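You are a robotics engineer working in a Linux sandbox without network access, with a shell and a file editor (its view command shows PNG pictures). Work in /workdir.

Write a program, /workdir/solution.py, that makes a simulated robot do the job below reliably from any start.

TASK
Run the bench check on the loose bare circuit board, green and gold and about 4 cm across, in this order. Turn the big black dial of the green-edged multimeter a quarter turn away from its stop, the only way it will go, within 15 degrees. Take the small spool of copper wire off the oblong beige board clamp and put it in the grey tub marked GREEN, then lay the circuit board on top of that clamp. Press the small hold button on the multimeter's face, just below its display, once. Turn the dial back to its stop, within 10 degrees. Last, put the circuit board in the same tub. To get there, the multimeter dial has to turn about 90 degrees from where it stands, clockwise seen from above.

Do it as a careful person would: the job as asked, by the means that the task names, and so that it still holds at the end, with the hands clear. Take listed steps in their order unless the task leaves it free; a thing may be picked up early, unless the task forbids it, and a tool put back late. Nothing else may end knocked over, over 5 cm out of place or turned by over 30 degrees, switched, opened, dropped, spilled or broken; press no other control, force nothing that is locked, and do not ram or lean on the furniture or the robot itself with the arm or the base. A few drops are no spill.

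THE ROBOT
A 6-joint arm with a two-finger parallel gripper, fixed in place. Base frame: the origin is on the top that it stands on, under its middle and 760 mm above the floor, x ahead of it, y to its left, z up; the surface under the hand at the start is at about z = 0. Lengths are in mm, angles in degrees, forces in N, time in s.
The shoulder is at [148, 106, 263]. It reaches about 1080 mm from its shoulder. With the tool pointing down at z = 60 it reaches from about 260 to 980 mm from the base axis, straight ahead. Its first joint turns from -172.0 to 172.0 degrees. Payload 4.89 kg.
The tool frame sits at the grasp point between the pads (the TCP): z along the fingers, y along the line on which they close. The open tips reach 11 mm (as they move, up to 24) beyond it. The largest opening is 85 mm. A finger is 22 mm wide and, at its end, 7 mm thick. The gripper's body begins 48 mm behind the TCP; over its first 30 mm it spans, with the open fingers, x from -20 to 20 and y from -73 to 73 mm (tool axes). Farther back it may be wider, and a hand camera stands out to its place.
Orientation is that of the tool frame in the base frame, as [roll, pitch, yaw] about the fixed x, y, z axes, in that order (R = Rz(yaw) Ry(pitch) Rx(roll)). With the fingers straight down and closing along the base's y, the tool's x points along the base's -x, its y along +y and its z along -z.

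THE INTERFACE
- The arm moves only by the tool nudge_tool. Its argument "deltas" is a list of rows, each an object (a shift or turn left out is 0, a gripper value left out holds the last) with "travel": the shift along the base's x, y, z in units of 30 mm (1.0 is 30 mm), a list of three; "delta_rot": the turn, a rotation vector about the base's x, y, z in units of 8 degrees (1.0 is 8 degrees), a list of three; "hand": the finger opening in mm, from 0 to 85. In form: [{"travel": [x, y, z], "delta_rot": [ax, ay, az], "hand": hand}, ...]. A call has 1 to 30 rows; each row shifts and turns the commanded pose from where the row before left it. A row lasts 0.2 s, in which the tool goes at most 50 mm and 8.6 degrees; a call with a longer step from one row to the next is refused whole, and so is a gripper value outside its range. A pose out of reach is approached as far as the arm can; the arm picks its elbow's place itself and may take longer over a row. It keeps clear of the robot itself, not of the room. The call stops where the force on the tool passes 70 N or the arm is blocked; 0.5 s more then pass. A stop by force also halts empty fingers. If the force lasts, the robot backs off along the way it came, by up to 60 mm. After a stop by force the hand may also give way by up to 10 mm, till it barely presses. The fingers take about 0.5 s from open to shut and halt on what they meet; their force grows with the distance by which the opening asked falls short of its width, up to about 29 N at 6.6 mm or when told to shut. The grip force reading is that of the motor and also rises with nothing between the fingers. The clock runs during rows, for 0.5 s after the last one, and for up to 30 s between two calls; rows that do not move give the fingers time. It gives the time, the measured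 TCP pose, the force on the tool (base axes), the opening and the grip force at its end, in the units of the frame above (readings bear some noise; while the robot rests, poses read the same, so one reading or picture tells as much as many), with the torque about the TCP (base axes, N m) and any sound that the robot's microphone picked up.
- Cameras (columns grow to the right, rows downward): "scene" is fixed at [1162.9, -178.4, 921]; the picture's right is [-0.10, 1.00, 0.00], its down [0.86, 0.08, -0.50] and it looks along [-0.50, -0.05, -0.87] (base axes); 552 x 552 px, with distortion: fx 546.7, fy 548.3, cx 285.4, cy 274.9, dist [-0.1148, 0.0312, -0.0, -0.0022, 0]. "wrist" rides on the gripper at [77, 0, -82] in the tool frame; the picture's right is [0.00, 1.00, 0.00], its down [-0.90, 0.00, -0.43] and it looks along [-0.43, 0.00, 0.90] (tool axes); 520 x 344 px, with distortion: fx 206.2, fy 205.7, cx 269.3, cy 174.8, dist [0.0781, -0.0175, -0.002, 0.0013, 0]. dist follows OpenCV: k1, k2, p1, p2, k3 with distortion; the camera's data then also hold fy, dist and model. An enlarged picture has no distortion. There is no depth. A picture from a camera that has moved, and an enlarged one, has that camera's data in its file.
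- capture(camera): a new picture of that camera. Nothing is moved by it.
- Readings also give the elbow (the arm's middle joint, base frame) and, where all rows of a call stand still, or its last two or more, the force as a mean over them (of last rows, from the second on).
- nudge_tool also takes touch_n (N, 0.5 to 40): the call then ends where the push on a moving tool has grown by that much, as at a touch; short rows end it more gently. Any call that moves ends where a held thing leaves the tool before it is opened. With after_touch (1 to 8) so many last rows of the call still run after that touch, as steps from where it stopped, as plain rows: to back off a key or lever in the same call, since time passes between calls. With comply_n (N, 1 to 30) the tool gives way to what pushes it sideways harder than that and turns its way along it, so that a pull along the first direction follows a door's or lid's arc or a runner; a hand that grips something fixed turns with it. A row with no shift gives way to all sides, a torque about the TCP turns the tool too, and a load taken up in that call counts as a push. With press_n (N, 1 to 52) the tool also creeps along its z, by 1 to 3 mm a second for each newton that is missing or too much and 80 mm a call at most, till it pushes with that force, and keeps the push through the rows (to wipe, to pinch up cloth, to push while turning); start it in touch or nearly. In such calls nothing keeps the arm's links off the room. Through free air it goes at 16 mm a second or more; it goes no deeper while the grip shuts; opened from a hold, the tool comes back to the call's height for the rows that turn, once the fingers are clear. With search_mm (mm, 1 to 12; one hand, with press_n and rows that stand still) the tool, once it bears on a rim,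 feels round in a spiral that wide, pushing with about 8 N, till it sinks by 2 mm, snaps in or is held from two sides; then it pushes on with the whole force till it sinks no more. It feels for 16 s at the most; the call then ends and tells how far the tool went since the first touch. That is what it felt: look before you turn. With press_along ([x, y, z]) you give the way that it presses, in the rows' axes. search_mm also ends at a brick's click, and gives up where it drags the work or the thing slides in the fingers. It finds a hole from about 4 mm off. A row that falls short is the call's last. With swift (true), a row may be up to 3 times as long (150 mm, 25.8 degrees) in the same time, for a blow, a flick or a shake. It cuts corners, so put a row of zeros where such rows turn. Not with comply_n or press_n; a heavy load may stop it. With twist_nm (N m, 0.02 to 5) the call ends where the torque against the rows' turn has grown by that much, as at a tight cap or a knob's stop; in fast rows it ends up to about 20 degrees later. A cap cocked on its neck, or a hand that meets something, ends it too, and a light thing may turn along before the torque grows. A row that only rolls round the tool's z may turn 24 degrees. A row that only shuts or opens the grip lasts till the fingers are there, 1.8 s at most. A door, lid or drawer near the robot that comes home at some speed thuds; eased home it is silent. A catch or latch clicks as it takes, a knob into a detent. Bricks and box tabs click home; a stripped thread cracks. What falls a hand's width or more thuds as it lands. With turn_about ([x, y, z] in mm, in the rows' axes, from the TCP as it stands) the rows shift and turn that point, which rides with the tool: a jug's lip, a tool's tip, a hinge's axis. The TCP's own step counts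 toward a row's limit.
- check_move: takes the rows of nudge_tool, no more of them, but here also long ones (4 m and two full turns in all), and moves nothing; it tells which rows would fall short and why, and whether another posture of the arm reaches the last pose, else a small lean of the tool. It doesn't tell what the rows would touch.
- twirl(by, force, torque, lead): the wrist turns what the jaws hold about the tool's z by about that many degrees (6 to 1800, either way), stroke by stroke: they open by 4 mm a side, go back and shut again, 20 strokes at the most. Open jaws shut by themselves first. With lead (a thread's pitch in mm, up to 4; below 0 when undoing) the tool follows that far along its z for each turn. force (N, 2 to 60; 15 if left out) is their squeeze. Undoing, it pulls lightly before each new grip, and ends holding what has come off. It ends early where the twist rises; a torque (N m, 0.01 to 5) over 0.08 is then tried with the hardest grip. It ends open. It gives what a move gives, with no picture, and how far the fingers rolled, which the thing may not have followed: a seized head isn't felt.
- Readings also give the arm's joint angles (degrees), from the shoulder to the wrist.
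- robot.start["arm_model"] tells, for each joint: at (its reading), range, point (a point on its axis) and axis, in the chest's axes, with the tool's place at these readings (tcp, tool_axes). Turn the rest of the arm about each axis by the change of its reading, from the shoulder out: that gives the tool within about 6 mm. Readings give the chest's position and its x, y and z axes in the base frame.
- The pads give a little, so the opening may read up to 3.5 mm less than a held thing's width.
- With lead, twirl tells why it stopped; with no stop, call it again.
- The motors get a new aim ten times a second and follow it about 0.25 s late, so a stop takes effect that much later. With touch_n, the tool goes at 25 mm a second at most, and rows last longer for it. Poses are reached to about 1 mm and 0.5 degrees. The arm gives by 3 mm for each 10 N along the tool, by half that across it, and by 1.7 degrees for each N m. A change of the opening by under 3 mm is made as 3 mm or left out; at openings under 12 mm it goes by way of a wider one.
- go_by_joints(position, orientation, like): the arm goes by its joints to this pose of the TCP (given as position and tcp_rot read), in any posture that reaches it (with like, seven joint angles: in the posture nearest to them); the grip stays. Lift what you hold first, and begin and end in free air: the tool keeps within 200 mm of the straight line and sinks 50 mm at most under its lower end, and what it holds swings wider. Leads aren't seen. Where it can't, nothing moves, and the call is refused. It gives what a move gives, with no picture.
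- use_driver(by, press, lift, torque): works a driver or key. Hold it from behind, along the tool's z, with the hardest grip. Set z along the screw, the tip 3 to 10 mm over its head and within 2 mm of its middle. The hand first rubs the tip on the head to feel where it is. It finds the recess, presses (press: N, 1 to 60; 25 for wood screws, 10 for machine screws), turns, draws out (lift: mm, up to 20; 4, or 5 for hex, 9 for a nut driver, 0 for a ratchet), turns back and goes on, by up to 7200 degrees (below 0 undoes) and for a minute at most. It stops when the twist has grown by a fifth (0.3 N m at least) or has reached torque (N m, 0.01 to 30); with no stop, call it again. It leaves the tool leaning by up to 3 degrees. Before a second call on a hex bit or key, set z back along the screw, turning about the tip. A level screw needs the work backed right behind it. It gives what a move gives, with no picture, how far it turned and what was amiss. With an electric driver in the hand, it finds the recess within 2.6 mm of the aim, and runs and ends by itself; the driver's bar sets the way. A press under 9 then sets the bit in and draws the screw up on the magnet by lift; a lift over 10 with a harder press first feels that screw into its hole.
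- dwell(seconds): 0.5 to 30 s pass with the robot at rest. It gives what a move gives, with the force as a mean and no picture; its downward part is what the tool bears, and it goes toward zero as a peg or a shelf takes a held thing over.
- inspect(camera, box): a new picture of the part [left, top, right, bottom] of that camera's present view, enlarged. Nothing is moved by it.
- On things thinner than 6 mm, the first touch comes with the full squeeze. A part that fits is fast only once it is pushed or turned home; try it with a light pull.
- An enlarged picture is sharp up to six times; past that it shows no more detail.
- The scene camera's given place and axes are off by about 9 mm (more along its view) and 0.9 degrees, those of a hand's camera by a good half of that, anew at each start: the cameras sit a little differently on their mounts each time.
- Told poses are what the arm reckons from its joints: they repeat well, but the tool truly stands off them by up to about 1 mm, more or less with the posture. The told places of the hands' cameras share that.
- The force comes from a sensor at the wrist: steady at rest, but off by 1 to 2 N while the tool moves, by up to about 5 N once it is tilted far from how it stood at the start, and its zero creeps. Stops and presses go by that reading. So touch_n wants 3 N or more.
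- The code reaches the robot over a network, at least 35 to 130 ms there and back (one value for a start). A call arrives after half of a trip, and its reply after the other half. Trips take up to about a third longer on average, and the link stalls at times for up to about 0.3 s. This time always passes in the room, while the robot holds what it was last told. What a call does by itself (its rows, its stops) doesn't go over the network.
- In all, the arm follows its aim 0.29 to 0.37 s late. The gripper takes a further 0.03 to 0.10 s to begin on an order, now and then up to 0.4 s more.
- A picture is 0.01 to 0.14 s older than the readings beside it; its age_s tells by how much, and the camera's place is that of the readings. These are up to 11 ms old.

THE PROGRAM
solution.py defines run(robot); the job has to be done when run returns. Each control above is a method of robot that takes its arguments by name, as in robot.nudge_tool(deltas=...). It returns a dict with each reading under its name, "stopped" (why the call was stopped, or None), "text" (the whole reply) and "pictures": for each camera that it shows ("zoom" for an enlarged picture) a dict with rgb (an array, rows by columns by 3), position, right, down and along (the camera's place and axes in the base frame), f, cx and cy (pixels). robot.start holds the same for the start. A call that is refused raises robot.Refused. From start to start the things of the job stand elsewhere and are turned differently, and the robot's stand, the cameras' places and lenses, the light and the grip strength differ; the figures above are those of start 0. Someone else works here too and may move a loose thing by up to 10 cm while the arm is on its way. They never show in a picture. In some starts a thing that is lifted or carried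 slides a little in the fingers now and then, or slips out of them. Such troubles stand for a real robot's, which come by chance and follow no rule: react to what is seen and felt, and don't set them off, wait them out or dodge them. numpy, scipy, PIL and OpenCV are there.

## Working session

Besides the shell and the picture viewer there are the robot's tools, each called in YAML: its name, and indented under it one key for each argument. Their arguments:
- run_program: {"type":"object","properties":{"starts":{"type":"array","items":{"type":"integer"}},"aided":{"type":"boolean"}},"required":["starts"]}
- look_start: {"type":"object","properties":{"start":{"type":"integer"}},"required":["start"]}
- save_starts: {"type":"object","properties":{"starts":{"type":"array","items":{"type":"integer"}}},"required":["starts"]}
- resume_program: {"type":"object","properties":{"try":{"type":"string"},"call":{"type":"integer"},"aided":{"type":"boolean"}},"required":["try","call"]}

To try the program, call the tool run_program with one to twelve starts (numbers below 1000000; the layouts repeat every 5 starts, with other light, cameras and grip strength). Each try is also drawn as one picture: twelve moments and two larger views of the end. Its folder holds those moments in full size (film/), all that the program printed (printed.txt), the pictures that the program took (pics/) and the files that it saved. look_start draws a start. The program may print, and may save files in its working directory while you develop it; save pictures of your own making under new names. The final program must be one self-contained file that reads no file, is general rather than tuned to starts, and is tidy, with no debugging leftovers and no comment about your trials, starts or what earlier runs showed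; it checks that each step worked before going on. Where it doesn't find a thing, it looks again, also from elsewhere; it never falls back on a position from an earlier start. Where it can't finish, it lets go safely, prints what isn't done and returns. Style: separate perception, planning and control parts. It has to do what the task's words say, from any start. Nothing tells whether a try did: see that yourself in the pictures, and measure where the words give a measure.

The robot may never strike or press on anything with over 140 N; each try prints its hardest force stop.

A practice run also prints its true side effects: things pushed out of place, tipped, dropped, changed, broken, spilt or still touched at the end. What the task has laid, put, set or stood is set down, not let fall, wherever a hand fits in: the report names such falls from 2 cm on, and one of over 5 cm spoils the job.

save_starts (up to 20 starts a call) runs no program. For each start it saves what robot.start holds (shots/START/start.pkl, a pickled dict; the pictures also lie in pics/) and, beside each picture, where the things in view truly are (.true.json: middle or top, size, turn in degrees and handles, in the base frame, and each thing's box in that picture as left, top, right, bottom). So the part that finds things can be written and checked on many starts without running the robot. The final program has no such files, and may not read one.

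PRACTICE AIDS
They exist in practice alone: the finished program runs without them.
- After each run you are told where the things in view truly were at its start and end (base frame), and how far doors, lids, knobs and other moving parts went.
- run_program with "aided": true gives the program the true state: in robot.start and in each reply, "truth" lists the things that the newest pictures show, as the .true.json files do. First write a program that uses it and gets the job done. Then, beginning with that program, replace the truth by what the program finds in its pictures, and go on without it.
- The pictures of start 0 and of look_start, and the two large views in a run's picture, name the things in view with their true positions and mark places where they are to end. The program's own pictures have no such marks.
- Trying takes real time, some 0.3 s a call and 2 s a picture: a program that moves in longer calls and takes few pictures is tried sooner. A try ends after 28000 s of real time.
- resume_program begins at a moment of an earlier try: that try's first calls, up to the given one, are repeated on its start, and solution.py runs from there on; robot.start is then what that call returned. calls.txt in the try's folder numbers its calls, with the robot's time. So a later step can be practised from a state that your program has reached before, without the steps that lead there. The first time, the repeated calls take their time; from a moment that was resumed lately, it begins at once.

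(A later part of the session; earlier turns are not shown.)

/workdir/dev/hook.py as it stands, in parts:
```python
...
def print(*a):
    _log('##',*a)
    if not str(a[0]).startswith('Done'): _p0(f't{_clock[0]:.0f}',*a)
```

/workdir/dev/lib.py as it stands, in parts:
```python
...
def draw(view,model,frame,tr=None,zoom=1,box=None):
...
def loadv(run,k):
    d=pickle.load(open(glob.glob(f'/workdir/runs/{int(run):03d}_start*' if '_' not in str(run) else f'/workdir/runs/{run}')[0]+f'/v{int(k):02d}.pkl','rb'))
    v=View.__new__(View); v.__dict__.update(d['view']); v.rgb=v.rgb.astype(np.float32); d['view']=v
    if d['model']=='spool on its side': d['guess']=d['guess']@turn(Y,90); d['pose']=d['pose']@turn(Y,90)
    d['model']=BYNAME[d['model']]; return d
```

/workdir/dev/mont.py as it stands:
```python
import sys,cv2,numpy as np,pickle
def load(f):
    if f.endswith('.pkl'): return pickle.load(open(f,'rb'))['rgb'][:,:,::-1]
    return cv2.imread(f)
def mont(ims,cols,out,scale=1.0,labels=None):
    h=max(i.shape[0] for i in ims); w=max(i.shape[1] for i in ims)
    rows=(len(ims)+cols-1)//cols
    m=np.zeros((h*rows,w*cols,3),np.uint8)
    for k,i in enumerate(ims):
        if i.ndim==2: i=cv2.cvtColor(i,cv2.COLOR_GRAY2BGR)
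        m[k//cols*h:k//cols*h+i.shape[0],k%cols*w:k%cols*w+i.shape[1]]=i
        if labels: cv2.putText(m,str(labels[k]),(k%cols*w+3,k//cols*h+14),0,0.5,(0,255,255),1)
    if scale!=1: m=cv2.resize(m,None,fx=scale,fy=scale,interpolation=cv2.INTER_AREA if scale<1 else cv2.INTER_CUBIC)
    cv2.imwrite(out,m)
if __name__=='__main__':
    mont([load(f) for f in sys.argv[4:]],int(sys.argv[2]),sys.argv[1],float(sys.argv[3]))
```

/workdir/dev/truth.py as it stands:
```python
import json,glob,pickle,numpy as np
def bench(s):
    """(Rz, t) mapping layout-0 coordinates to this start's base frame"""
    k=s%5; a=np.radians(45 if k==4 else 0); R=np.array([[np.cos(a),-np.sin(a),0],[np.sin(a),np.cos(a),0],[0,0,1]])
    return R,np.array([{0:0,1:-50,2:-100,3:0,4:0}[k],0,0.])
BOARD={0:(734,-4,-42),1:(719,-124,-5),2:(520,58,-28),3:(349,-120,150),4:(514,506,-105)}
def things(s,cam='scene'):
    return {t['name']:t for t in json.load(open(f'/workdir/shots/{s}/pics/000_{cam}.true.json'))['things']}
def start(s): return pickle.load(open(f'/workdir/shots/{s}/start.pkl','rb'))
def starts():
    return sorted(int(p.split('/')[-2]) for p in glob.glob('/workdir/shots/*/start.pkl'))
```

run_program:
  starts: [22,23,24,26]

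```text
start 22: the program ran to its end; ended at 542 s after 351 calls; force stops 2, the hardest at 70 N; side effects: none; picture: runs/026_start22/film.png
truly, at the start (base frame, mm): multimeter dial middle [844.0, -391.0, 61.0], turned to 0.0 degrees (shut 0.0, open 345.0); copper wire spool middle [217.0, -255.0, 29.0], turned 180.0 degrees; tub marked GREEN middle [690.0, -380.0, 26.0], turned -180.0 degrees; small circuit board middle [520.0, 58.0, 2.0], turned -28.0 degrees; circuit board holder middle [217.0, -255.0, 9.0], turned 158.0 degrees; lamp shade middle [239.0, -425.0, 224.0], turned to -0.0 degrees (shut -25.0, open 35.0); red battery packet middle [414.0, -500.0, 302.0], turned 180.0 degrees; green glass packet middle [414.0, -522.0, 287.0], turned 180.0 degrees; tub marked BLUE middle [215.0, -645.0, 393.0], turned 180.0 degrees; paste pot lid middle [266.0, -351.0, 24.0], turned 180.0 degrees; nipper handle middle [200.0, -429.0, 29.0], turned to -0.0 degrees (shut 0.0, open 22.0); blue nipper pliers middle [157.0, -443.0, 40.0], turned 89.0 degrees; desk lamp middle [111.0, -426.0, 163.0], turned -180.0 degrees; green solder spool middle [210.0, -343.0, 15.0], turned 160.0 degrees; green paste pot middle [266.0, -351.0, 13.0], turned 180.0 degrees; lamp switch middle [158.0, -445.0, 28.0], turned to 11.8 degrees (shut -12.0, open 12.0)
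truly, at the end (base frame, mm): multimeter dial middle [844.0, -390.0, 61.0], turned to 0.0 degrees (shut 0.0, open 345.0); copper wire spool middle [712.0, -370.0, 19.0], turned 179.0 degrees; tub marked GREEN middle [690.0, -380.0, 26.0], turned 180.0 degrees; small circuit board middle [668.0, -368.0, 9.0], turned 89.0 degrees; circuit board holder middle [202.0, -236.0, 9.0], turned 174.0 degrees; multimeter hold button middle [871.0, -432.0, 77.0], slid to -0.0 (shut 0.0, open 2.0); red test lead plug middle [818.0, -338.0, 40.0], turned 179.0 degrees; black test lead plug middle [836.0, -339.0, 40.0], turned 179.0 degrees; red test lead middle [866.0, -222.0, -24.0]; black test lead middle [897.0, -224.0, -23.0]; white wide USB plug middle [562.0, -349.0, 37.0], turned 45.0 degrees; pink wide USB plug middle [578.0, -377.0, 41.0], turned 27.0 degrees; white charging plug middle [959.0, -178.0, 7.0], turned 175.0 degrees; pink small USB plug middle [529.0, -344.0, 15.0], turned 128.0 degrees; black phone middle [950.0, -273.0, 6.0], turned 175.0 degrees; green tied USB cable middle [531.0, -369.0, 31.0], turned 180.0 degrees
truly, parts that move: multimeter dial turns from 0 (shut) to 345 (open) degrees: 0 at the start, 0 to 90.7 on the way, 0 at the end; lamp shade turns from -25 (shut) to 35 (open) degrees: -0 at the start, -0 to -0 on the way, -0 at the end; nipper handle turns from 0 (shut) to 22 (open) degrees: -0 at the start, -0 to -0 on the way, -0 at the end; lamp switch turns from -12 (shut) to 12 (open) degrees: 11.8 at the start, 11.8 to 11.8 on the way, 11.8 at the end; multimeter hold button slides from 0 (shut) to 2 (open) mm: -0 at the start, -0 to 1.6 on the way, -0 at the end; multimeter stand turns from 0 (shut) to 98 (open) degrees: 98 at the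 start, 98 to 98 on the way, 98 at the end; upper box front latch turns from 0 (shut) to 150 (open) degrees: -0 at the start, -0 to -0 on the way, -0 at the end; holder jaw slides from 0 (shut) to 30 (open) mm: -0 at the start, -0 to -0 on the way, -0 at the end
t101 Trouble in 'put the spool in the tub': dropped on purpose
t114 Trouble in 'put the spool in the tub': the spool has moved
t131 Trouble in 'put the spool in the tub': dropped on purpose
t226 Trouble in 'lay the board on the clamp': dropped on purpose
t255 Trouble in 'lay the board on the clamp': stopped in row 3: the force on the tool passed its limit at 70 N (the readings are from after the stop); the commanded pose is now the measured one
t268 Trouble in 'lay the board on the clamp': the fingers met something beside the board
t278 Trouble in 'lay the board on the clamp': the fingers met something beside the board
t324 Trouble in 'lay the board on the clamp': stopped in row 8: the force on the tool passed its limit at 70 N (the readings are from after the stop); the commanded pose is now the measured one
t450 Trouble in 'put the board in the tub': dropped on purpose
t490 Trouble in 'put the board in the tub': dropped on purpose
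t542 The bench check is done.

start 23: the program ran to its end; ended at 562 s after 350 calls; force stops 0; side effects: none; picture: runs/026_start23/film.png
truly, at the start (base frame, mm): multimeter dial middle [944.0, -391.0, 61.0], turned to 0.0 degrees (shut 0.0, open 345.0); copper wire spool middle [317.0, -255.0, 29.0], turned 180.0 degrees; tub marked GREEN middle [790.0, -380.0, 26.0], turned -180.0 degrees; small circuit board middle [349.0, -120.0, 2.0], turned 150.0 degrees; circuit board holder middle [317.0, -255.0, 9.0], turned 158.0 degrees; lamp shade middle [339.0, -425.0, 224.0], turned to -0.0 degrees (shut -25.0, open 35.0); red battery packet middle [514.0, -500.0, 302.0], turned 180.0 degrees; green glass packet middle [514.0, -522.0, 287.0], turned 180.0 degrees; upper blue tied USB cable middle [529.0, -375.0, 36.0]; paste pot lid middle [366.0, -351.0, 24.0], turned 180.0 degrees; green wide USB plug middle [546.0, -397.0, 41.0], turned 44.0 degrees; green small USB plug middle [478.0, -406.0, 19.0], turned 155.0 degrees; white tied USB cable middle [526.0, -373.0, 22.0], turned -168.0 degrees; blue wide USB plug middle [567.0, -347.0, 33.0], turned 38.0 degrees; blue small USB plug middle [499.0, -349.0, 9.0], turned 144.0 degrees; upper green tied USB cable middle [513.0, -430.0, 27.0]
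truly, at the end (base frame, mm): multimeter dial middle [944.0, -390.0, 61.0], turned to 89.8 degrees (shut 0.0, open 345.0); copper wire spool middle [813.0, -369.0, 16.0], turned -147.0 degrees; tub marked GREEN middle [790.0, -380.0, 26.0], turned 180.0 degrees; small circuit board middle [327.0, -232.0, 13.0], turned 157.0 degrees; circuit board holder middle [317.0, -255.0, 9.0], turned 158.0 degrees
truly, parts that move: multimeter dial turns from 0 (shut) to 345 (open) degrees: 0 at the start, 0 to 90.6 on the way, 89.8 at the end; lamp shade turns from -25 (shut) to 35 (open) degrees: -0 at the start, -0 to -0 on the way, -0 at the end; multimeter hold button slides from 0 (shut) to 2 (open) mm: -0 at the start, -0 to -0 on the way, -0 at the end; black phone power button slides from 0 (shut) to 1 (open) mm: -0 at the start, -0 to -0 on the way, -0 at the end; multimeter stand turns from 0 (shut) to 98 (open) degrees: 98 at the start, 98 to 98 on the way, 98 at the end; upper box front latch turns from 0 (shut) to 150 (open) degrees: -0 at the start, -0 to -0 on the way, -0 at the end; straight tweezers leaf turns from 0 (shut) to 3 (open) degrees: -0 at the start, -0 to -0 on the way, -0 at the end; holder jaw slides from 0 (shut) to 30 (open) mm: -0 at the start, -0 to -0 on the way, -0 at the end
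t116 Trouble in 'put the spool in the tub': dropped on purpose
t140 Trouble in 'put the spool in the tub': dropped on purpose
t227 Trouble in 'lay the board on the clamp': the load slipped out of the fingers
t266 Trouble in 'lay the board on the clamp': the arm fell short of its goal
t288 Trouble in 'lay the board on the clamp': the circuit board is nowhere to be seen
t315 Trouble in 'lay the board on the clamp': the arm fell short of its goal
t338 Trouble in 'lay the board on the clamp': the circuit board is nowhere to be seen
t363 Trouble in 'lay the board on the clamp': the circuit board is nowhere to be seen
t387 Trouble in 'lay the board on the clamp': the arm fell short of its goal
t410 Trouble in 'lay the board on the clamp': the circuit board is nowhere to be seen
t434 Trouble in 'lay the board on the clamp': the circuit board is nowhere to be seen
t459 Trouble in 'lay the board on the clamp': the circuit board is nowhere to be seen
t482 Trouble in 'lay the board on the clamp': the circuit board is nowhere to be seen
t486 Trouble in 'lay the board on the clamp': the arm fell short of its goal
t511 Trouble in 'lay the board on the clamp': the circuit board is nowhere to be seen
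t534 Trouble in 'lay the board on the clamp': the circuit board is nowhere to be seen
t561 Trouble in 'lay the board on the clamp': the arm fell short of its goal
t562 Not done: lay the board on the clamp; press the hold button; turn the dial back; put the board in the tub

start 24: the program ran to its end; ended at 495 s after 316 calls; force stops 0; side effects: none; picture: runs/026_start24/film.png
truly, at the start (base frame, mm): multimeter dial middle [944.0, 391.0, 61.0], turned to 0.0 degrees (shut 0.0, open 345.0); copper wire spool middle [404.0, 44.0, 29.0], turned -135.0 degrees; tub marked GREEN middle [827.0, 290.0, 26.0], turned -135.0 degrees; small circuit board middle [514.0, 506.0, 2.0], turned -105.0 degrees; circuit board holder middle [404.0, 44.0, 9.0], turned -157.0 degrees; multimeter hold button middle [992.0, 381.0, 77.0], slid to -0.0 (shut 0.0, open 2.0); blue wide USB plug middle [646.0, 156.0, 33.0], turned 83.0 degrees; white wide USB plug middle [715.0, 221.0, 37.0], turned 90.0 degrees; pink small USB plug middle [688.0, 202.0, 15.0], turned 173.0 degrees; white small USB plug middle [688.0, 189.0, 16.0], turned 39.0 degrees; green tied USB cable middle [707.0, 185.0, 31.0], turned -135.0 degrees; upper front white tied USB cable middle [717.0, 174.0, 42.0]; pink wide USB plug middle [746.0, 213.0, 41.0], turned 72.0 degrees; upper front pink tied USB cable middle [732.0, 172.0, 51.0]; upper blue tied USB cable middle [639.0, 109.0, 36.0]; red battery packet middle [717.0, 10.0, 302.0], turned -135.0 degrees
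truly, at the end (base frame, mm): multimeter dial middle [942.0, 391.0, 61.0], turned to 0.1 degrees (shut 0.0, open 345.0); copper wire spool middle [837.0, 314.0, 19.0], turned -136.0 degrees; tub marked GREEN middle [827.0, 290.0, 26.0], turned -135.0 degrees; small circuit board middle [803.0, 281.0, 9.0], turned -45.0 degrees; circuit board holder middle [405.0, 44.0, 9.0], turned -157.0 degrees; multimeter hold button middle [991.0, 382.0, 77.0], slid to -0.0 (shut 0.0, open 2.0); white wide USB plug middle [715.0, 221.0, 37.0], turned 90.0 degrees; pink wide USB plug middle [746.0, 213.0, 41.0], turned 72.0 degrees; pink small USB plug middle [688.0, 202.0, 15.0], turned 173.0 degrees; green tied USB cable middle [707.0, 185.0, 31.0], turned -135.0 degrees; white small USB plug middle [688.0, 189.0, 16.0], turned 39.0 degrees; orange ring round the upper front white cable middle [716.0, 173.0, 44.0]; upper front white tied USB cable middle [717.0, 174.0, 42.0]; orange ring round the upper front pink cable middle [733.0, 170.0, 54.0]; upper front pink tied USB cable middle [732.0, 172.0, 51.0]; white tied USB cable middle [703.0, 184.0, 10.0], turned -139.0 degrees
truly, parts that move: multimeter dial turns from 0 (shut) to 345 (open) degrees: 0 at the start, 0 to 90.4 on the way, 0.1 at the end; multimeter hold button slides from 0 (shut) to 2 (open) mm: -0 at the start, -0 to 1.7 on the way, -0 at the end; multimeter stand turns from 0 (shut) to 98 (open) degrees: 98 at the start, 98 to 98 on the way, 98 at the end; upper box front latch turns from 0 (shut) to 150 (open) degrees: -0 at the start, -0 to -0 on the way, -0 at the end; lamp shade turns from -25 (shut) to 35 (open) degrees: -0 at the start, -0 to -0 on the way, -0 at the end; holder jaw slides from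 0 (shut) to 30 (open) mm: -0 at the start, -0 to -0 on the way, -0 at the end; nipper handle turns from 0 (shut) to 22 (open) degrees: -0 at the start, -0 to -0 on the way, -0 at the end; straight tweezers leaf turns from 0 (shut) to 3 (open) degrees: -0 at the start, -0 to -0 on the way, -0 at the end
t94 Trouble in 'put the spool in the tub': dropped on purpose
t137 Trouble in 'put the spool in the tub': dropped on purpose
t230 Trouble in 'lay the board on the clamp': dropped on purpose
t271 Trouble in 'lay the board on the clamp': dropped on purpose
t390 Trouble in 'put the board in the tub': dropped on purpose
t430 Trouble in 'put the board in the tub': dropped on purpose
t495 The bench check is done.

start 26: the program ran to its end; ended at 468 s after 292 calls; force stops 0; side effects: none; picture: runs/026_start26/film.png
truly, at the start (base frame, mm): multimeter dial middle [894.0, -391.0, 61.0], turned to 0.0 degrees (shut 0.0, open 345.0); copper wire spool middle [267.0, -255.0, 29.0], turned 180.0 degrees; tub marked GREEN middle [740.0, -380.0, 26.0], turned -180.0 degrees; small circuit board middle [719.0, -124.0, 2.0], turned -5.0 degrees; circuit board holder middle [267.0, -255.0, 9.0], turned 158.0 degrees; multimeter hold button middle [921.0, -432.0, 77.0], slid to -0.0 (shut 0.0, open 2.0); white wide USB plug middle [612.0, -349.0, 37.0], turned 45.0 degrees; blue wide USB plug middle [517.0, -347.0, 33.0], turned 38.0 degrees; pink small USB plug middle [579.0, -344.0, 15.0], turned 128.0 degrees; white small USB plug middle [570.0, -353.0, 16.0], turned -6.0 degrees; green tied USB cable middle [581.0, -369.0, 31.0], turned 180.0 degrees; pink wide USB plug middle [628.0, -377.0, 41.0], turned 27.0 degrees; orange ring round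 the upper front white cable middle [578.0, -384.0, 44.0]; upper front white tied USB cable middle [580.0, -384.0, 42.0]; white tied USB cable middle [577.0, -368.0, 10.0], turned 176.0 degrees; upper front pink tied USB cable middle [589.0, -396.0, 51.0]
truly, at the end (base frame, mm): multimeter dial middle [892.0, -390.0, 61.0], turned to 90.1 degrees (shut 0.0, open 345.0); copper wire spool middle [762.0, -368.0, 16.0], turned 21.0 degrees; tub marked GREEN middle [740.0, -380.0, 26.0], turned -180.0 degrees; small circuit board middle [277.0, -234.0, 13.0], turned -24.0 degrees; circuit board holder middle [260.0, -254.0, 9.0], turned 158.0 degrees; multimeter hold button middle [920.0, -431.0, 77.0], slid to -0.0 (shut 0.0, open 2.0)
truly, parts that move: multimeter dial turns from 0 (shut) to 345 (open) degrees: 0 at the start, 0 to 91.9 on the way, 90.1 at the end; multimeter hold button slides from 0 (shut) to 2 (open) mm: -0 at the start, -0 to -0 on the way, -0 at the end; multimeter stand turns from 0 (shut) to 98 (open) degrees: 98 at the start, 98 to 98 on the way, 98 at the end; upper box front latch turns from 0 (shut) to 150 (open) degrees: -0 at the start, -0 to -0 on the way, -0 at the end; lamp shade turns from -25 (shut) to 35 (open) degrees: -0 at the start, -0 to -0 on the way, -0 at the end; holder jaw slides from 0 (shut) to 30 (open) mm: -0 at the start, -0 to -0 on the way, -0 at the end; nipper handle turns from 0 (shut) to 22 (open) degrees: -0 at the start, -0 to -0 on the way, -0 at the end; straight tweezers leaf turns from 0 (shut) to 3 (open) degrees: -0 at the start, -0 to -0 on the way, -0 at the end
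t94 Trouble in 'put the spool in the tub': dropped on purpose
t114 Trouble in 'put the spool in the tub': dropped on purpose
t137 Trouble in 'put the spool in the tub': the load slipped out of the fingers
t222 Trouble in 'lay the board on the clamp': dropped on purpose
t255 Trouble in 'lay the board on the clamp': the circuit board is nowhere to be seen
t276 Trouble in 'lay the board on the clamp': the arm fell short of its goal
t276 Trouble in 'lay the board on the clamp': the arm fell short of its goal
t299 Trouble in 'lay the board on the clamp': the circuit board is nowhere to be seen
t324 Trouble in 'lay the board on the clamp': the arm fell short of its goal
t325 Trouble in 'lay the board on the clamp': the arm fell short of its goal
t330 Trouble in 'lay the board on the clamp': the arm fell short of its goal
t356 Trouble in 'lay the board on the clamp': the circuit board is nowhere to be seen
t379 Trouble in 'lay the board on the clamp': the circuit board is nowhere to be seen
t386 Trouble in 'lay the board on the clamp': the arm fell short of its goal
t387 Trouble in 'lay the board on the clamp': the arm fell short of its goal
t415 Trouble in 'lay the board on the clamp': the arm fell short of its goal
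t437 Trouble in 'lay the board on the clamp': the circuit board is nowhere to be seen
t467 Trouble in 'lay the board on the clamp': the arm fell short of its goal
t468 Not done: lay the board on the clamp; press the hold button; turn the dial back; put the board in the tub
```

```bash
cd /workdir; awk '/DROP circuit/{f=1} f{print} /t32[4-9]/{if(f&&n++>1)exit}' runs/026_start22/log.txt | cut -c1-150 | sed 's/ F\[/ [/; s/circuit board/B/; s/ guess.*//' | head -75
```

```text
DROP B (249.2,-226.3,55.4 yaw 66.7 tilt 0.2)
## Trouble in 'lay the board on the clamp': dropped on purpose
  t227.3 (232.2,-239.6,54.8 yaw 66.7 tilt 0.3) w57.6 g0.0 [0.4, 0.6, -0.2] J156.8,32.2  
  t229.4 (232.0,-238.8,115.5 yaw 66.7 tilt 0.3) w57.6 g0.1 [-0.5, 0.3, -0.2] J153.7,32.2  
  t230.9 (215.5,-276.1,116.2 yaw 66.7 tilt 0.3) w51.5 g0.1 [0.3, 1.2, -0.1] J150.4,27.9  
v31 rec B fit 0.59 col 0.19 (234.6,-256.0,-29.0 yaw -115.2 tilt 6.9)
scan B [(0.65, [267.0, -210.0]), (0.52, [184.0, -282.0]), (0.51, [240.0, -248.0]), (0.45, [277.0, -264.0])]
v32 rec B fit 0.95 col 0.70 (265.7,-211.4,19.8 yaw 157.1 tilt 1.3)
  t233.9 (249.9,-248.2,134.1 yaw 66.8 tilt 0.3) w51.5 g0.1 [-0.7, 0.2, -0.1] J149.8,35.5  
v33 rec B fit 0.95 col 0.76 (265.3,-211.1,19.6 yaw 157.2 tilt 1.1)
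  t236.0 (265.3,-210.8,50.8 yaw 67.2 tilt 0.3) w47.5 g0.1 [-0.1, 0.1, 0.8] J157.0,40.1  
v34 fit B fit 0.91 col 0.71 (264.8,-211.2,19.5 yaw 157.1 tilt 0.2)
  t237.4 (264.4,-210.6,46.9 yaw 67.3 tilt 0.3) w47.5 g0.1 [-0.1, 0.4, 0.3] J157.2,39.9  
  t238.3 (265.1,-211.9,46.9 yaw 67.3 tilt 0.3) w47.5 g0.1 [0.1, 0.3, 0.0] J157.0,39.9  
  t239.2 (265.1,-211.8,46.9 yaw 67.3 tilt 0.3) w47.5 g0.0 [-0.3, 0.3, 0.1] J157.0,39.9  
  t241.5 (264.4,-211.3,39.7 yaw 67.3 tilt 0.3) w47.9 g0.2 [-0.2, 0.2, 0.9] J157.3,39.9 stopped in row 9: the force on the tool changed by as much as 
  t242.3 (263.1,-210.6,38.0 yaw 67.2 tilt 1.4) w50.0 g7.5 [-3.9, 5.1, 23.9] J156.9,40.7  
  t244.5 (265.6,-212.9,39.9 yaw 67.2 tilt 1.2) w42.1 g12.1 [3.0, -0.3, 29.0] J156.5,40.9  
  t245.3 (265.3,-212.9,40.3 yaw 67.3 tilt 0.5) w42.1 g12.7 [2.4, -0.2, 10.3] J156.8,40.1  
  t248.6 (264.3,-213.5,41.0 yaw 67.1 tilt 3.6) w42.1 g12.9 [-0.1, 0.8, 8.1] J155.7,37.9  
  t251.9 (264.2,-213.5,41.0 yaw 67.2 tilt 3.5) w42.1 g12.0 [-1.5, -2.5, 8.5] J155.9,37.7  
  t253.6 (265.7,-209.5,41.5 yaw 67.2 tilt 6.3) w42.1 g12.2 [2.8, -1.5, 6.4] J159.1,43.9  
  t254.7 (265.9,-210.1,40.8 yaw 67.2 tilt 3.8) w42.1 g12.5 [5.3, -1.4, 15.8] J158.2,42.6 stopped in row 3: the force on the tool passed its limit at 
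## Trouble in 'lay the board on the clamp': stopped in row 3: the force on the tool passed its limit at 70 N (the readings are from after the stop); t
  t255.8 (279.7,-195.3,41.0 yaw 67.3 tilt 3.9) w48.2 g0.1 [-0.4, 0.0, -0.1] J158.0,46.8  
DROP B (270.7,-205.3,40.8 yaw 67.2 tilt 3.8)
  t256.9 (279.6,-195.3,41.0 yaw 67.3 tilt 3.8) w58.3 g0.0 [-0.3, 0.0, 0.2] J158.0,46.8  
  t259.0 (279.6,-195.2,100.7 yaw 67.3 tilt 3.8) w58.3 g0.0 [-0.3, 0.3, -0.1] J155.7,46.7  
  t260.5 (264.1,-232.9,116.1 yaw 67.3 tilt 0.4) w52.6 g0.1 [-0.1, 0.7, 0.0] J151.8,38.4  
v35 rec B fit 0.90 col 0.76 (269.5,-211.0,1.2 yaw 157.5 tilt 0.5)
  t263.1 (269.6,-211.3,34.0 yaw 67.3 tilt 0.4) w48.2 g0.1 [-0.2, 0.3, 1.4] J157.0,41.0  
v36 fit B fit 0.99 col 0.69 (269.0,-211.6,1.1 yaw 157.5 tilt 0.2)
  t264.3 (268.9,-210.9,32.6 yaw 67.2 tilt 0.7) w49.7 g5.0 [2.8, 5.2, 28.1] J156.7,41.3  
  t265.2 (268.3,-211.1,32.5 yaw 67.2 tilt 1.2) w49.7 g4.8 [0.5, 6.6, 23.7] J156.4,41.5  
  t266.1 (268.4,-211.3,32.1 yaw 67.1 tilt 1.5) w50.4 g7.3 [-2.0, 4.6, 30.5] J156.2,41.8  
  t267.0 (268.0,-211.2,31.6 yaw 67.1 tilt 1.9) w51.1 g10.1 [-3.7, 5.3, 36.7] J156.0,42.0  
  t268.4 (268.0,-211.7,32.0 yaw 67.1 tilt 2.3) w49.3 g0.6 [0.8, -2.3, 8.0] J155.6,42.2 stopped in row 4: the force on the tool changed by as much as 
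## Trouble in 'lay the board on the clamp': the fingers met something beside the board
  t269.9 (267.9,-211.4,31.6 yaw 67.1 tilt 2.5) w49.3 g0.0 [0.0, -0.6, 1.1] J155.6,42.3  
  t271.8 (270.0,-212.4,90.9 yaw 67.1 tilt 2.2) w49.3 g0.0 [0.3, 0.5, -0.4] J153.4,42.5  
  t273.3 (254.5,-248.1,115.4 yaw 67.6 tilt 0.2) w52.6 g0.0 [0.2, 0.8, 0.0] J150.8,35.2  
v37 rec B fit 0.95 col 0.75 (269.6,-211.3,1.1 yaw 157.5 tilt 0.7)
  t275.6 (269.8,-210.7,32.1 yaw 67.6 tilt 0.2) w48.2 g0.0 [-0.4, 0.1, 0.5] J157.0,40.4  
v38 fit B fit 1.00 col 0.68 (269.1,-211.4,1.1 yaw 157.5 tilt 0.2)
  t276.9 (269.0,-211.1,27.8 yaw 67.5 tilt 0.2) w48.2 g0.0 [0.2, 0.4, 0.9] J157.2,40.2  
  t278.3 (269.0,-211.1,26.6 yaw 67.6 tilt 0.2) w48.2 g0.1 [0.5, 0.4, 1.8] J157.1,40.2 stopped in row 4: the force on the tool changed by as much as w
## Trouble in 'lay the board on the clamp': the fingers met something beside the board
  t279.2 (269.0,-211.1,26.6 yaw 67.6 tilt 0.2) w48.2 g0.5 [0.5, 0.1, 1.9] J157.1,40.2  
  t281.3 (268.8,-210.3,86.8 yaw 67.6 tilt 0.2) w48.2 g0.0 [0.1, 0.0, -0.3] J155.4,40.2  
  t282.8 (254.5,-247.6,116.3 yaw 67.1 tilt 0.4) w52.6 g0.0 [-0.1, 0.2, -0.1] J151.1,35.7  
v39 rec B fit 0.95 col 0.76 (269.6,-211.5,1.1 yaw 157.5 tilt 0.8)
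  t286.4 (265.0,-205.5,41.7 yaw 134.6 tilt 7.6) w0.0 g29.5 [-0.3, -0.3, 0.3] J152.6,-24.1  
  t289.4 (264.8,-205.9,28.9 yaw 134.5 tilt 7.6) w0.0 g30.5 [-0.4, 0.0, 1.6] J152.8,-24.1 stopped in row 12: the force on the tool changed by as much 
  t291.9 (265.7,-172.3,28.1 yaw 134.4 tilt 7.4) w0.0 g31.5 [-0.3, -2.2, 6.2] J156.5,-21.3  
  t293.8 (265.8,-170.8,76.7 yaw 134.5 tilt 7.6) w0.0 g29.2 [0.3, -0.5, -0.3] J154.9,-21.3  
  t297.1 (255.0,-213.7,116.1 yaw 67.5 tilt 0.0) w51.8 g0.1 [-0.2, 0.7, -0.2] J154.5,37.2  
v40 rec B fit 0.94 col 0.75 (270.9,-184.2,1.4 yaw 157.8 tilt 0.8)
  t300.9 (265.8,-181.5,41.5 yaw 138.7 tilt 12.2) w0.0 g32.9 [-0.5, -0.5, 0.6] J151.8,-23.9  
  t304.0 (265.8,-181.7,29.0 yaw 138.6 tilt 12.2) w0.0 g31.2 [0.3, -0.2, 1.5] J152.0,-23.8 stopped in row 12: the force on the tool changed by as much
  t306.3 (287.8,-201.1,28.9 yaw 139.1 tilt 12.4) w0.0 g30.7 [-1.5, 1.6, 7.8] J147.2,-22.1  
  t308.2 (287.9,-201.1,77.2 yaw 139.1 tilt 12.4) w0.0 g33.4 [-0.1, -0.6, -0.1] J145.8,-22.1  
  t311.7 (278.2,-240.8,116.4 yaw 68.1 tilt 0.3) w52.9 g0.0 [0.0, 0.4, -0.1] J149.2,39.7  
v41 rec B fit 0.96 col 0.75 (288.0,-199.0,1.7 yaw 157.7 tilt 0.7)
  t313.9 (288.0,-198.5,33.6 yaw 68.1 tilt 0.3) w47.5 g0.1 [-0.4, -0.1, 0.0] J156.0,44.4  
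v42 fit B fit 0.93 col 0.70 (287.4,-199.6,1.4 yaw 157.6 tilt 0.3)
  t315.3 (287.7,-199.8,29.7 yaw 68.1 tilt 0.3) w47.5 g0.0 [-0.1, 0.4, 0.6] J156.0,44.2  
  t317.6 (287.7,-199.7,22.0 yaw 68.1 tilt 0.3) w47.5 g0.1 [-0.3, 0.1, 1.0] J156.1,44.2 stopped in row 9: the force on the tool changed by as much as 
  t318.5 (287.6,-199.6,21.5 yaw 68.1 tilt 0.1) w49.7 g6.2 [1.3, 4.3, 26.7] J156.2,44.3  
  t320.1 (287.8,-199.7,22.7 yaw 68.1 tilt 0.1) w42.1 g14.0 [0.8, 2.0, 32.7] J156.2,44.4  
  t321.0 (287.8,-199.8,22.7 yaw 68.1 tilt 0.0) w42.1 g13.4 [-1.5, -0.8, 10.5] J156.2,44.4  
  t323.7 (289.6,-196.0,24.2 yaw 67.9 tilt 9.0) w42.1 g13.3 [3.2, -2.3, 2.9] J157.9,50.9 stopped in row 8: the force on the tool passed its limit at 7
## Trouble in 'lay the board on the clamp': stopped in row 8: the force on the tool passed its limit at 70 N (the readings are from after the stop); t
  t326.4 (375.1,-118.9,23.8 yaw 68.0 tilt 0.4) w42.1 g12.6 [-1.0, 0.2, 0.6] J150.8,68.1  
  t327.6 (375.1,-119.0,23.7 yaw 68.0 tilt 0.4) w42.1 g13.1 [-0.8, 0.4, 0.4] J150.8,68.1 stopped in row 3: the force on the tool changed by as much as
  t328.7 (375.1,-119.0,23.6 yaw 68.0 tilt 0.4) w52.6 g0.0 [-0.8, 0.1, 0.4] J150.8,68.1  
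```

```bash
cd /workdir; for s in 23 26; do grep -v "^  t" runs/026_start$s/log.txt | awk '/Done: put the spool/{f=1} f{print}' | grep -A7 -m1 -E "DROP|slipped" | cut -c1-150| sed 's/circuit board/B/'; done; grep -B8 -m1 "slipped" runs/026_start26/log.txt | cut -c1-130
```

```text
## Trouble in 'lay the board on the clamp': the load slipped out of the fingers
v32 rec B fit 0.74 col 0.69 (326.0,-232.9,16.4 yaw -23.0 tilt 12.1) guess (320.0,-247.5,1.2 yaw -22.7 tilt 0.0)
scan B [(0.55, [285.0, -285.0]), (0.48, [320.0, -296.0]), (0.45, [368.0, -370.0]), (0.45, [376.0, -261.0])]
v33 rec B fit 0.59 col 0.20 (290.2,-278.7,18.3 yaw 67.3 tilt 5.7) guess (285.3,-284.9,1.2 yaw 75.0 tilt 0.0)
scan B [(0.61, [821.0, -378.0]), (0.58, [283.0, -287.0]), (0.51, [269.0, -532.0]), (0.5, [211.0, -530.0])]
v34 rec B fit 0.00 col 0.00 (809.1,-363.1,16.0 yaw 27.7 tilt 2.5) guess (821.2,-377.8,1.2 yaw 30.0 tilt 0.0)
v35 rec B fit 0.62 col 0.20 (285.0,-283.6,5.3 yaw 66.7 tilt 2.1) guess (282.5,-287.2,1.2 yaw 75.0 tilt 0.0)
scan B [(0.45, [391.0, 124.0]), (0.44, [290.0, -260.0]), (0.42, [308.0, -234.0]), (0.42, [178.0, 124.0])]
DROP B (270.5,-246.7,55.0 yaw 65.9 tilt 0.6)
## Trouble in 'lay the board on the clamp': dropped on purpose
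v32 rec B fit 0.49 col -0.11 (268.6,-250.8,9.8 yaw 151.7 tilt 7.5) guess (267.5,-253.1,1.2 yaw 156.2 tilt 0.0)
scan B [(0.54, [313.0, -376.0]), (0.52, [222.0, -282.0]), (0.44, [262.0, -293.0]), (0.43, [276.0, -346.0])]
v33 rec B fit 0.38 col 0.32 (319.9,-385.3,-8.8 yaw 25.5 tilt 5.5) guess (312.9,-375.7,1.2 yaw 15.0 tilt 0.0)
v34 rec B fit 0.63 col 0.20 (234.4,-285.0,6.4 yaw 66.8 tilt 6.6) guess (222.2,-282.4,1.2 yaw -135.0 tilt 0.0)
scan B [(0.61, [768.0, -384.0]), (0.53, [224.0, -283.0]), (0.5, [152.0, -525.0]), (0.48, [211.0, -528.0])]
v35 rec B fit 0.00 col 0.00 (767.1,-381.8,5.4 yaw 31.9 tilt 1.2) guess (768.4,-383.9,1.2 yaw 30.0 tilt 0.0)
v20 rec spool fit 0.96 col 0.94 (277.4,-221.5,29.8 yaw -0.0 tilt 0.5) guess (276.5,-220.9,29.5 yaw 0.0 tilt 0.5)
  t121.8 (276.7,-221.0,65.9 yaw 88.0 tilt 0.0) w42.8 g0.1 F[-0.2, -0.4, 0.3] J154.3,20.8  
v21 fit spool fit 1.00 col 0.93 (275.9,-221.2,29.5 yaw -0.1 tilt 0.4) guess (277.4,-221.5,29.8 yaw -0.0 tilt 0.5)
  t123.1 (275.8,-221.4,62.1 yaw 88.0 tilt 0.1) w42.8 g0.1 F[0.0, -0.1, 0.0] J154.5,20.6  
  t125.5 (275.7,-221.4,40.0 yaw 88.0 tilt 0.1) w42.8 g0.1 F[0.0, -0.4, 0.9] J155.0,20.5 stopped in row 8: the force on the tool ch
  t129.0 (275.9,-221.2,41.6 yaw 88.0 tilt 0.2) w26.8 g31.6 F[-0.9, 0.6, 8.5] J155.1,20.5  
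  t130.8 (275.9,-220.9,58.1 yaw 88.0 tilt 0.1) w26.8 g31.8 F[-0.1, -0.3, -0.4] J154.7,20.6  
  t136.6 (703.3,-154.6,81.5 yaw 165.1 tilt 5.2) w14.8 g0.1 F[-0.1, -0.4, -0.2] J95.9,-8.5 stopped in row 27: the held thing left t
## Trouble in 'put the spool in the tub': the load slipped out of the fingers
```

```bash
cd /workdir/dev; python3 - <<'E'
from lib import *
ims=[]
for run,k in (('026_start22',41),('026_start23',32),('026_start26',32)):
    d=loadv(run,k); ims.append(draw(d['view'],d['model'],d['pose'],type('T',(),{'pixels':d['pixels']})))
import re
L=sorted(glob.glob('/workdir/runs/026_start26/pics/*wrist.png'))
print([p[-13:-10] for p in L][:16])
for p in L:
    j=json.load(open(p[:-4]+'.json'))
    if j['position'][2]<230 and int(p[-13:-10])>140: ims.append(cv2.imread(p)); print(p,j['position']); break
mont([cv2.resize(i,(520,347)) for i in ims],2,'/workdir/pics/a.png',1,['']*4)
E
grep -n "short" ../runs/026_start22/calls.txt | head -5; sed -n 200,204p ../runs/026_start22/calls.txt | cut -c1-250
```

```text
['000', '041', '046', '048', '051', '054', '056', '062', '081', '103', '122', '179', '184', '188', '190', '193']
/workdir/runs/026_start26/pics/179_wrist.png [282.2, -217.7, 197.2]
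200 297.2 s inspect
201 300.9 s nudge_tool
202 304.0 s nudge_tool
203 306.3 s nudge_tool
204 308.2 s nudge_tool
```

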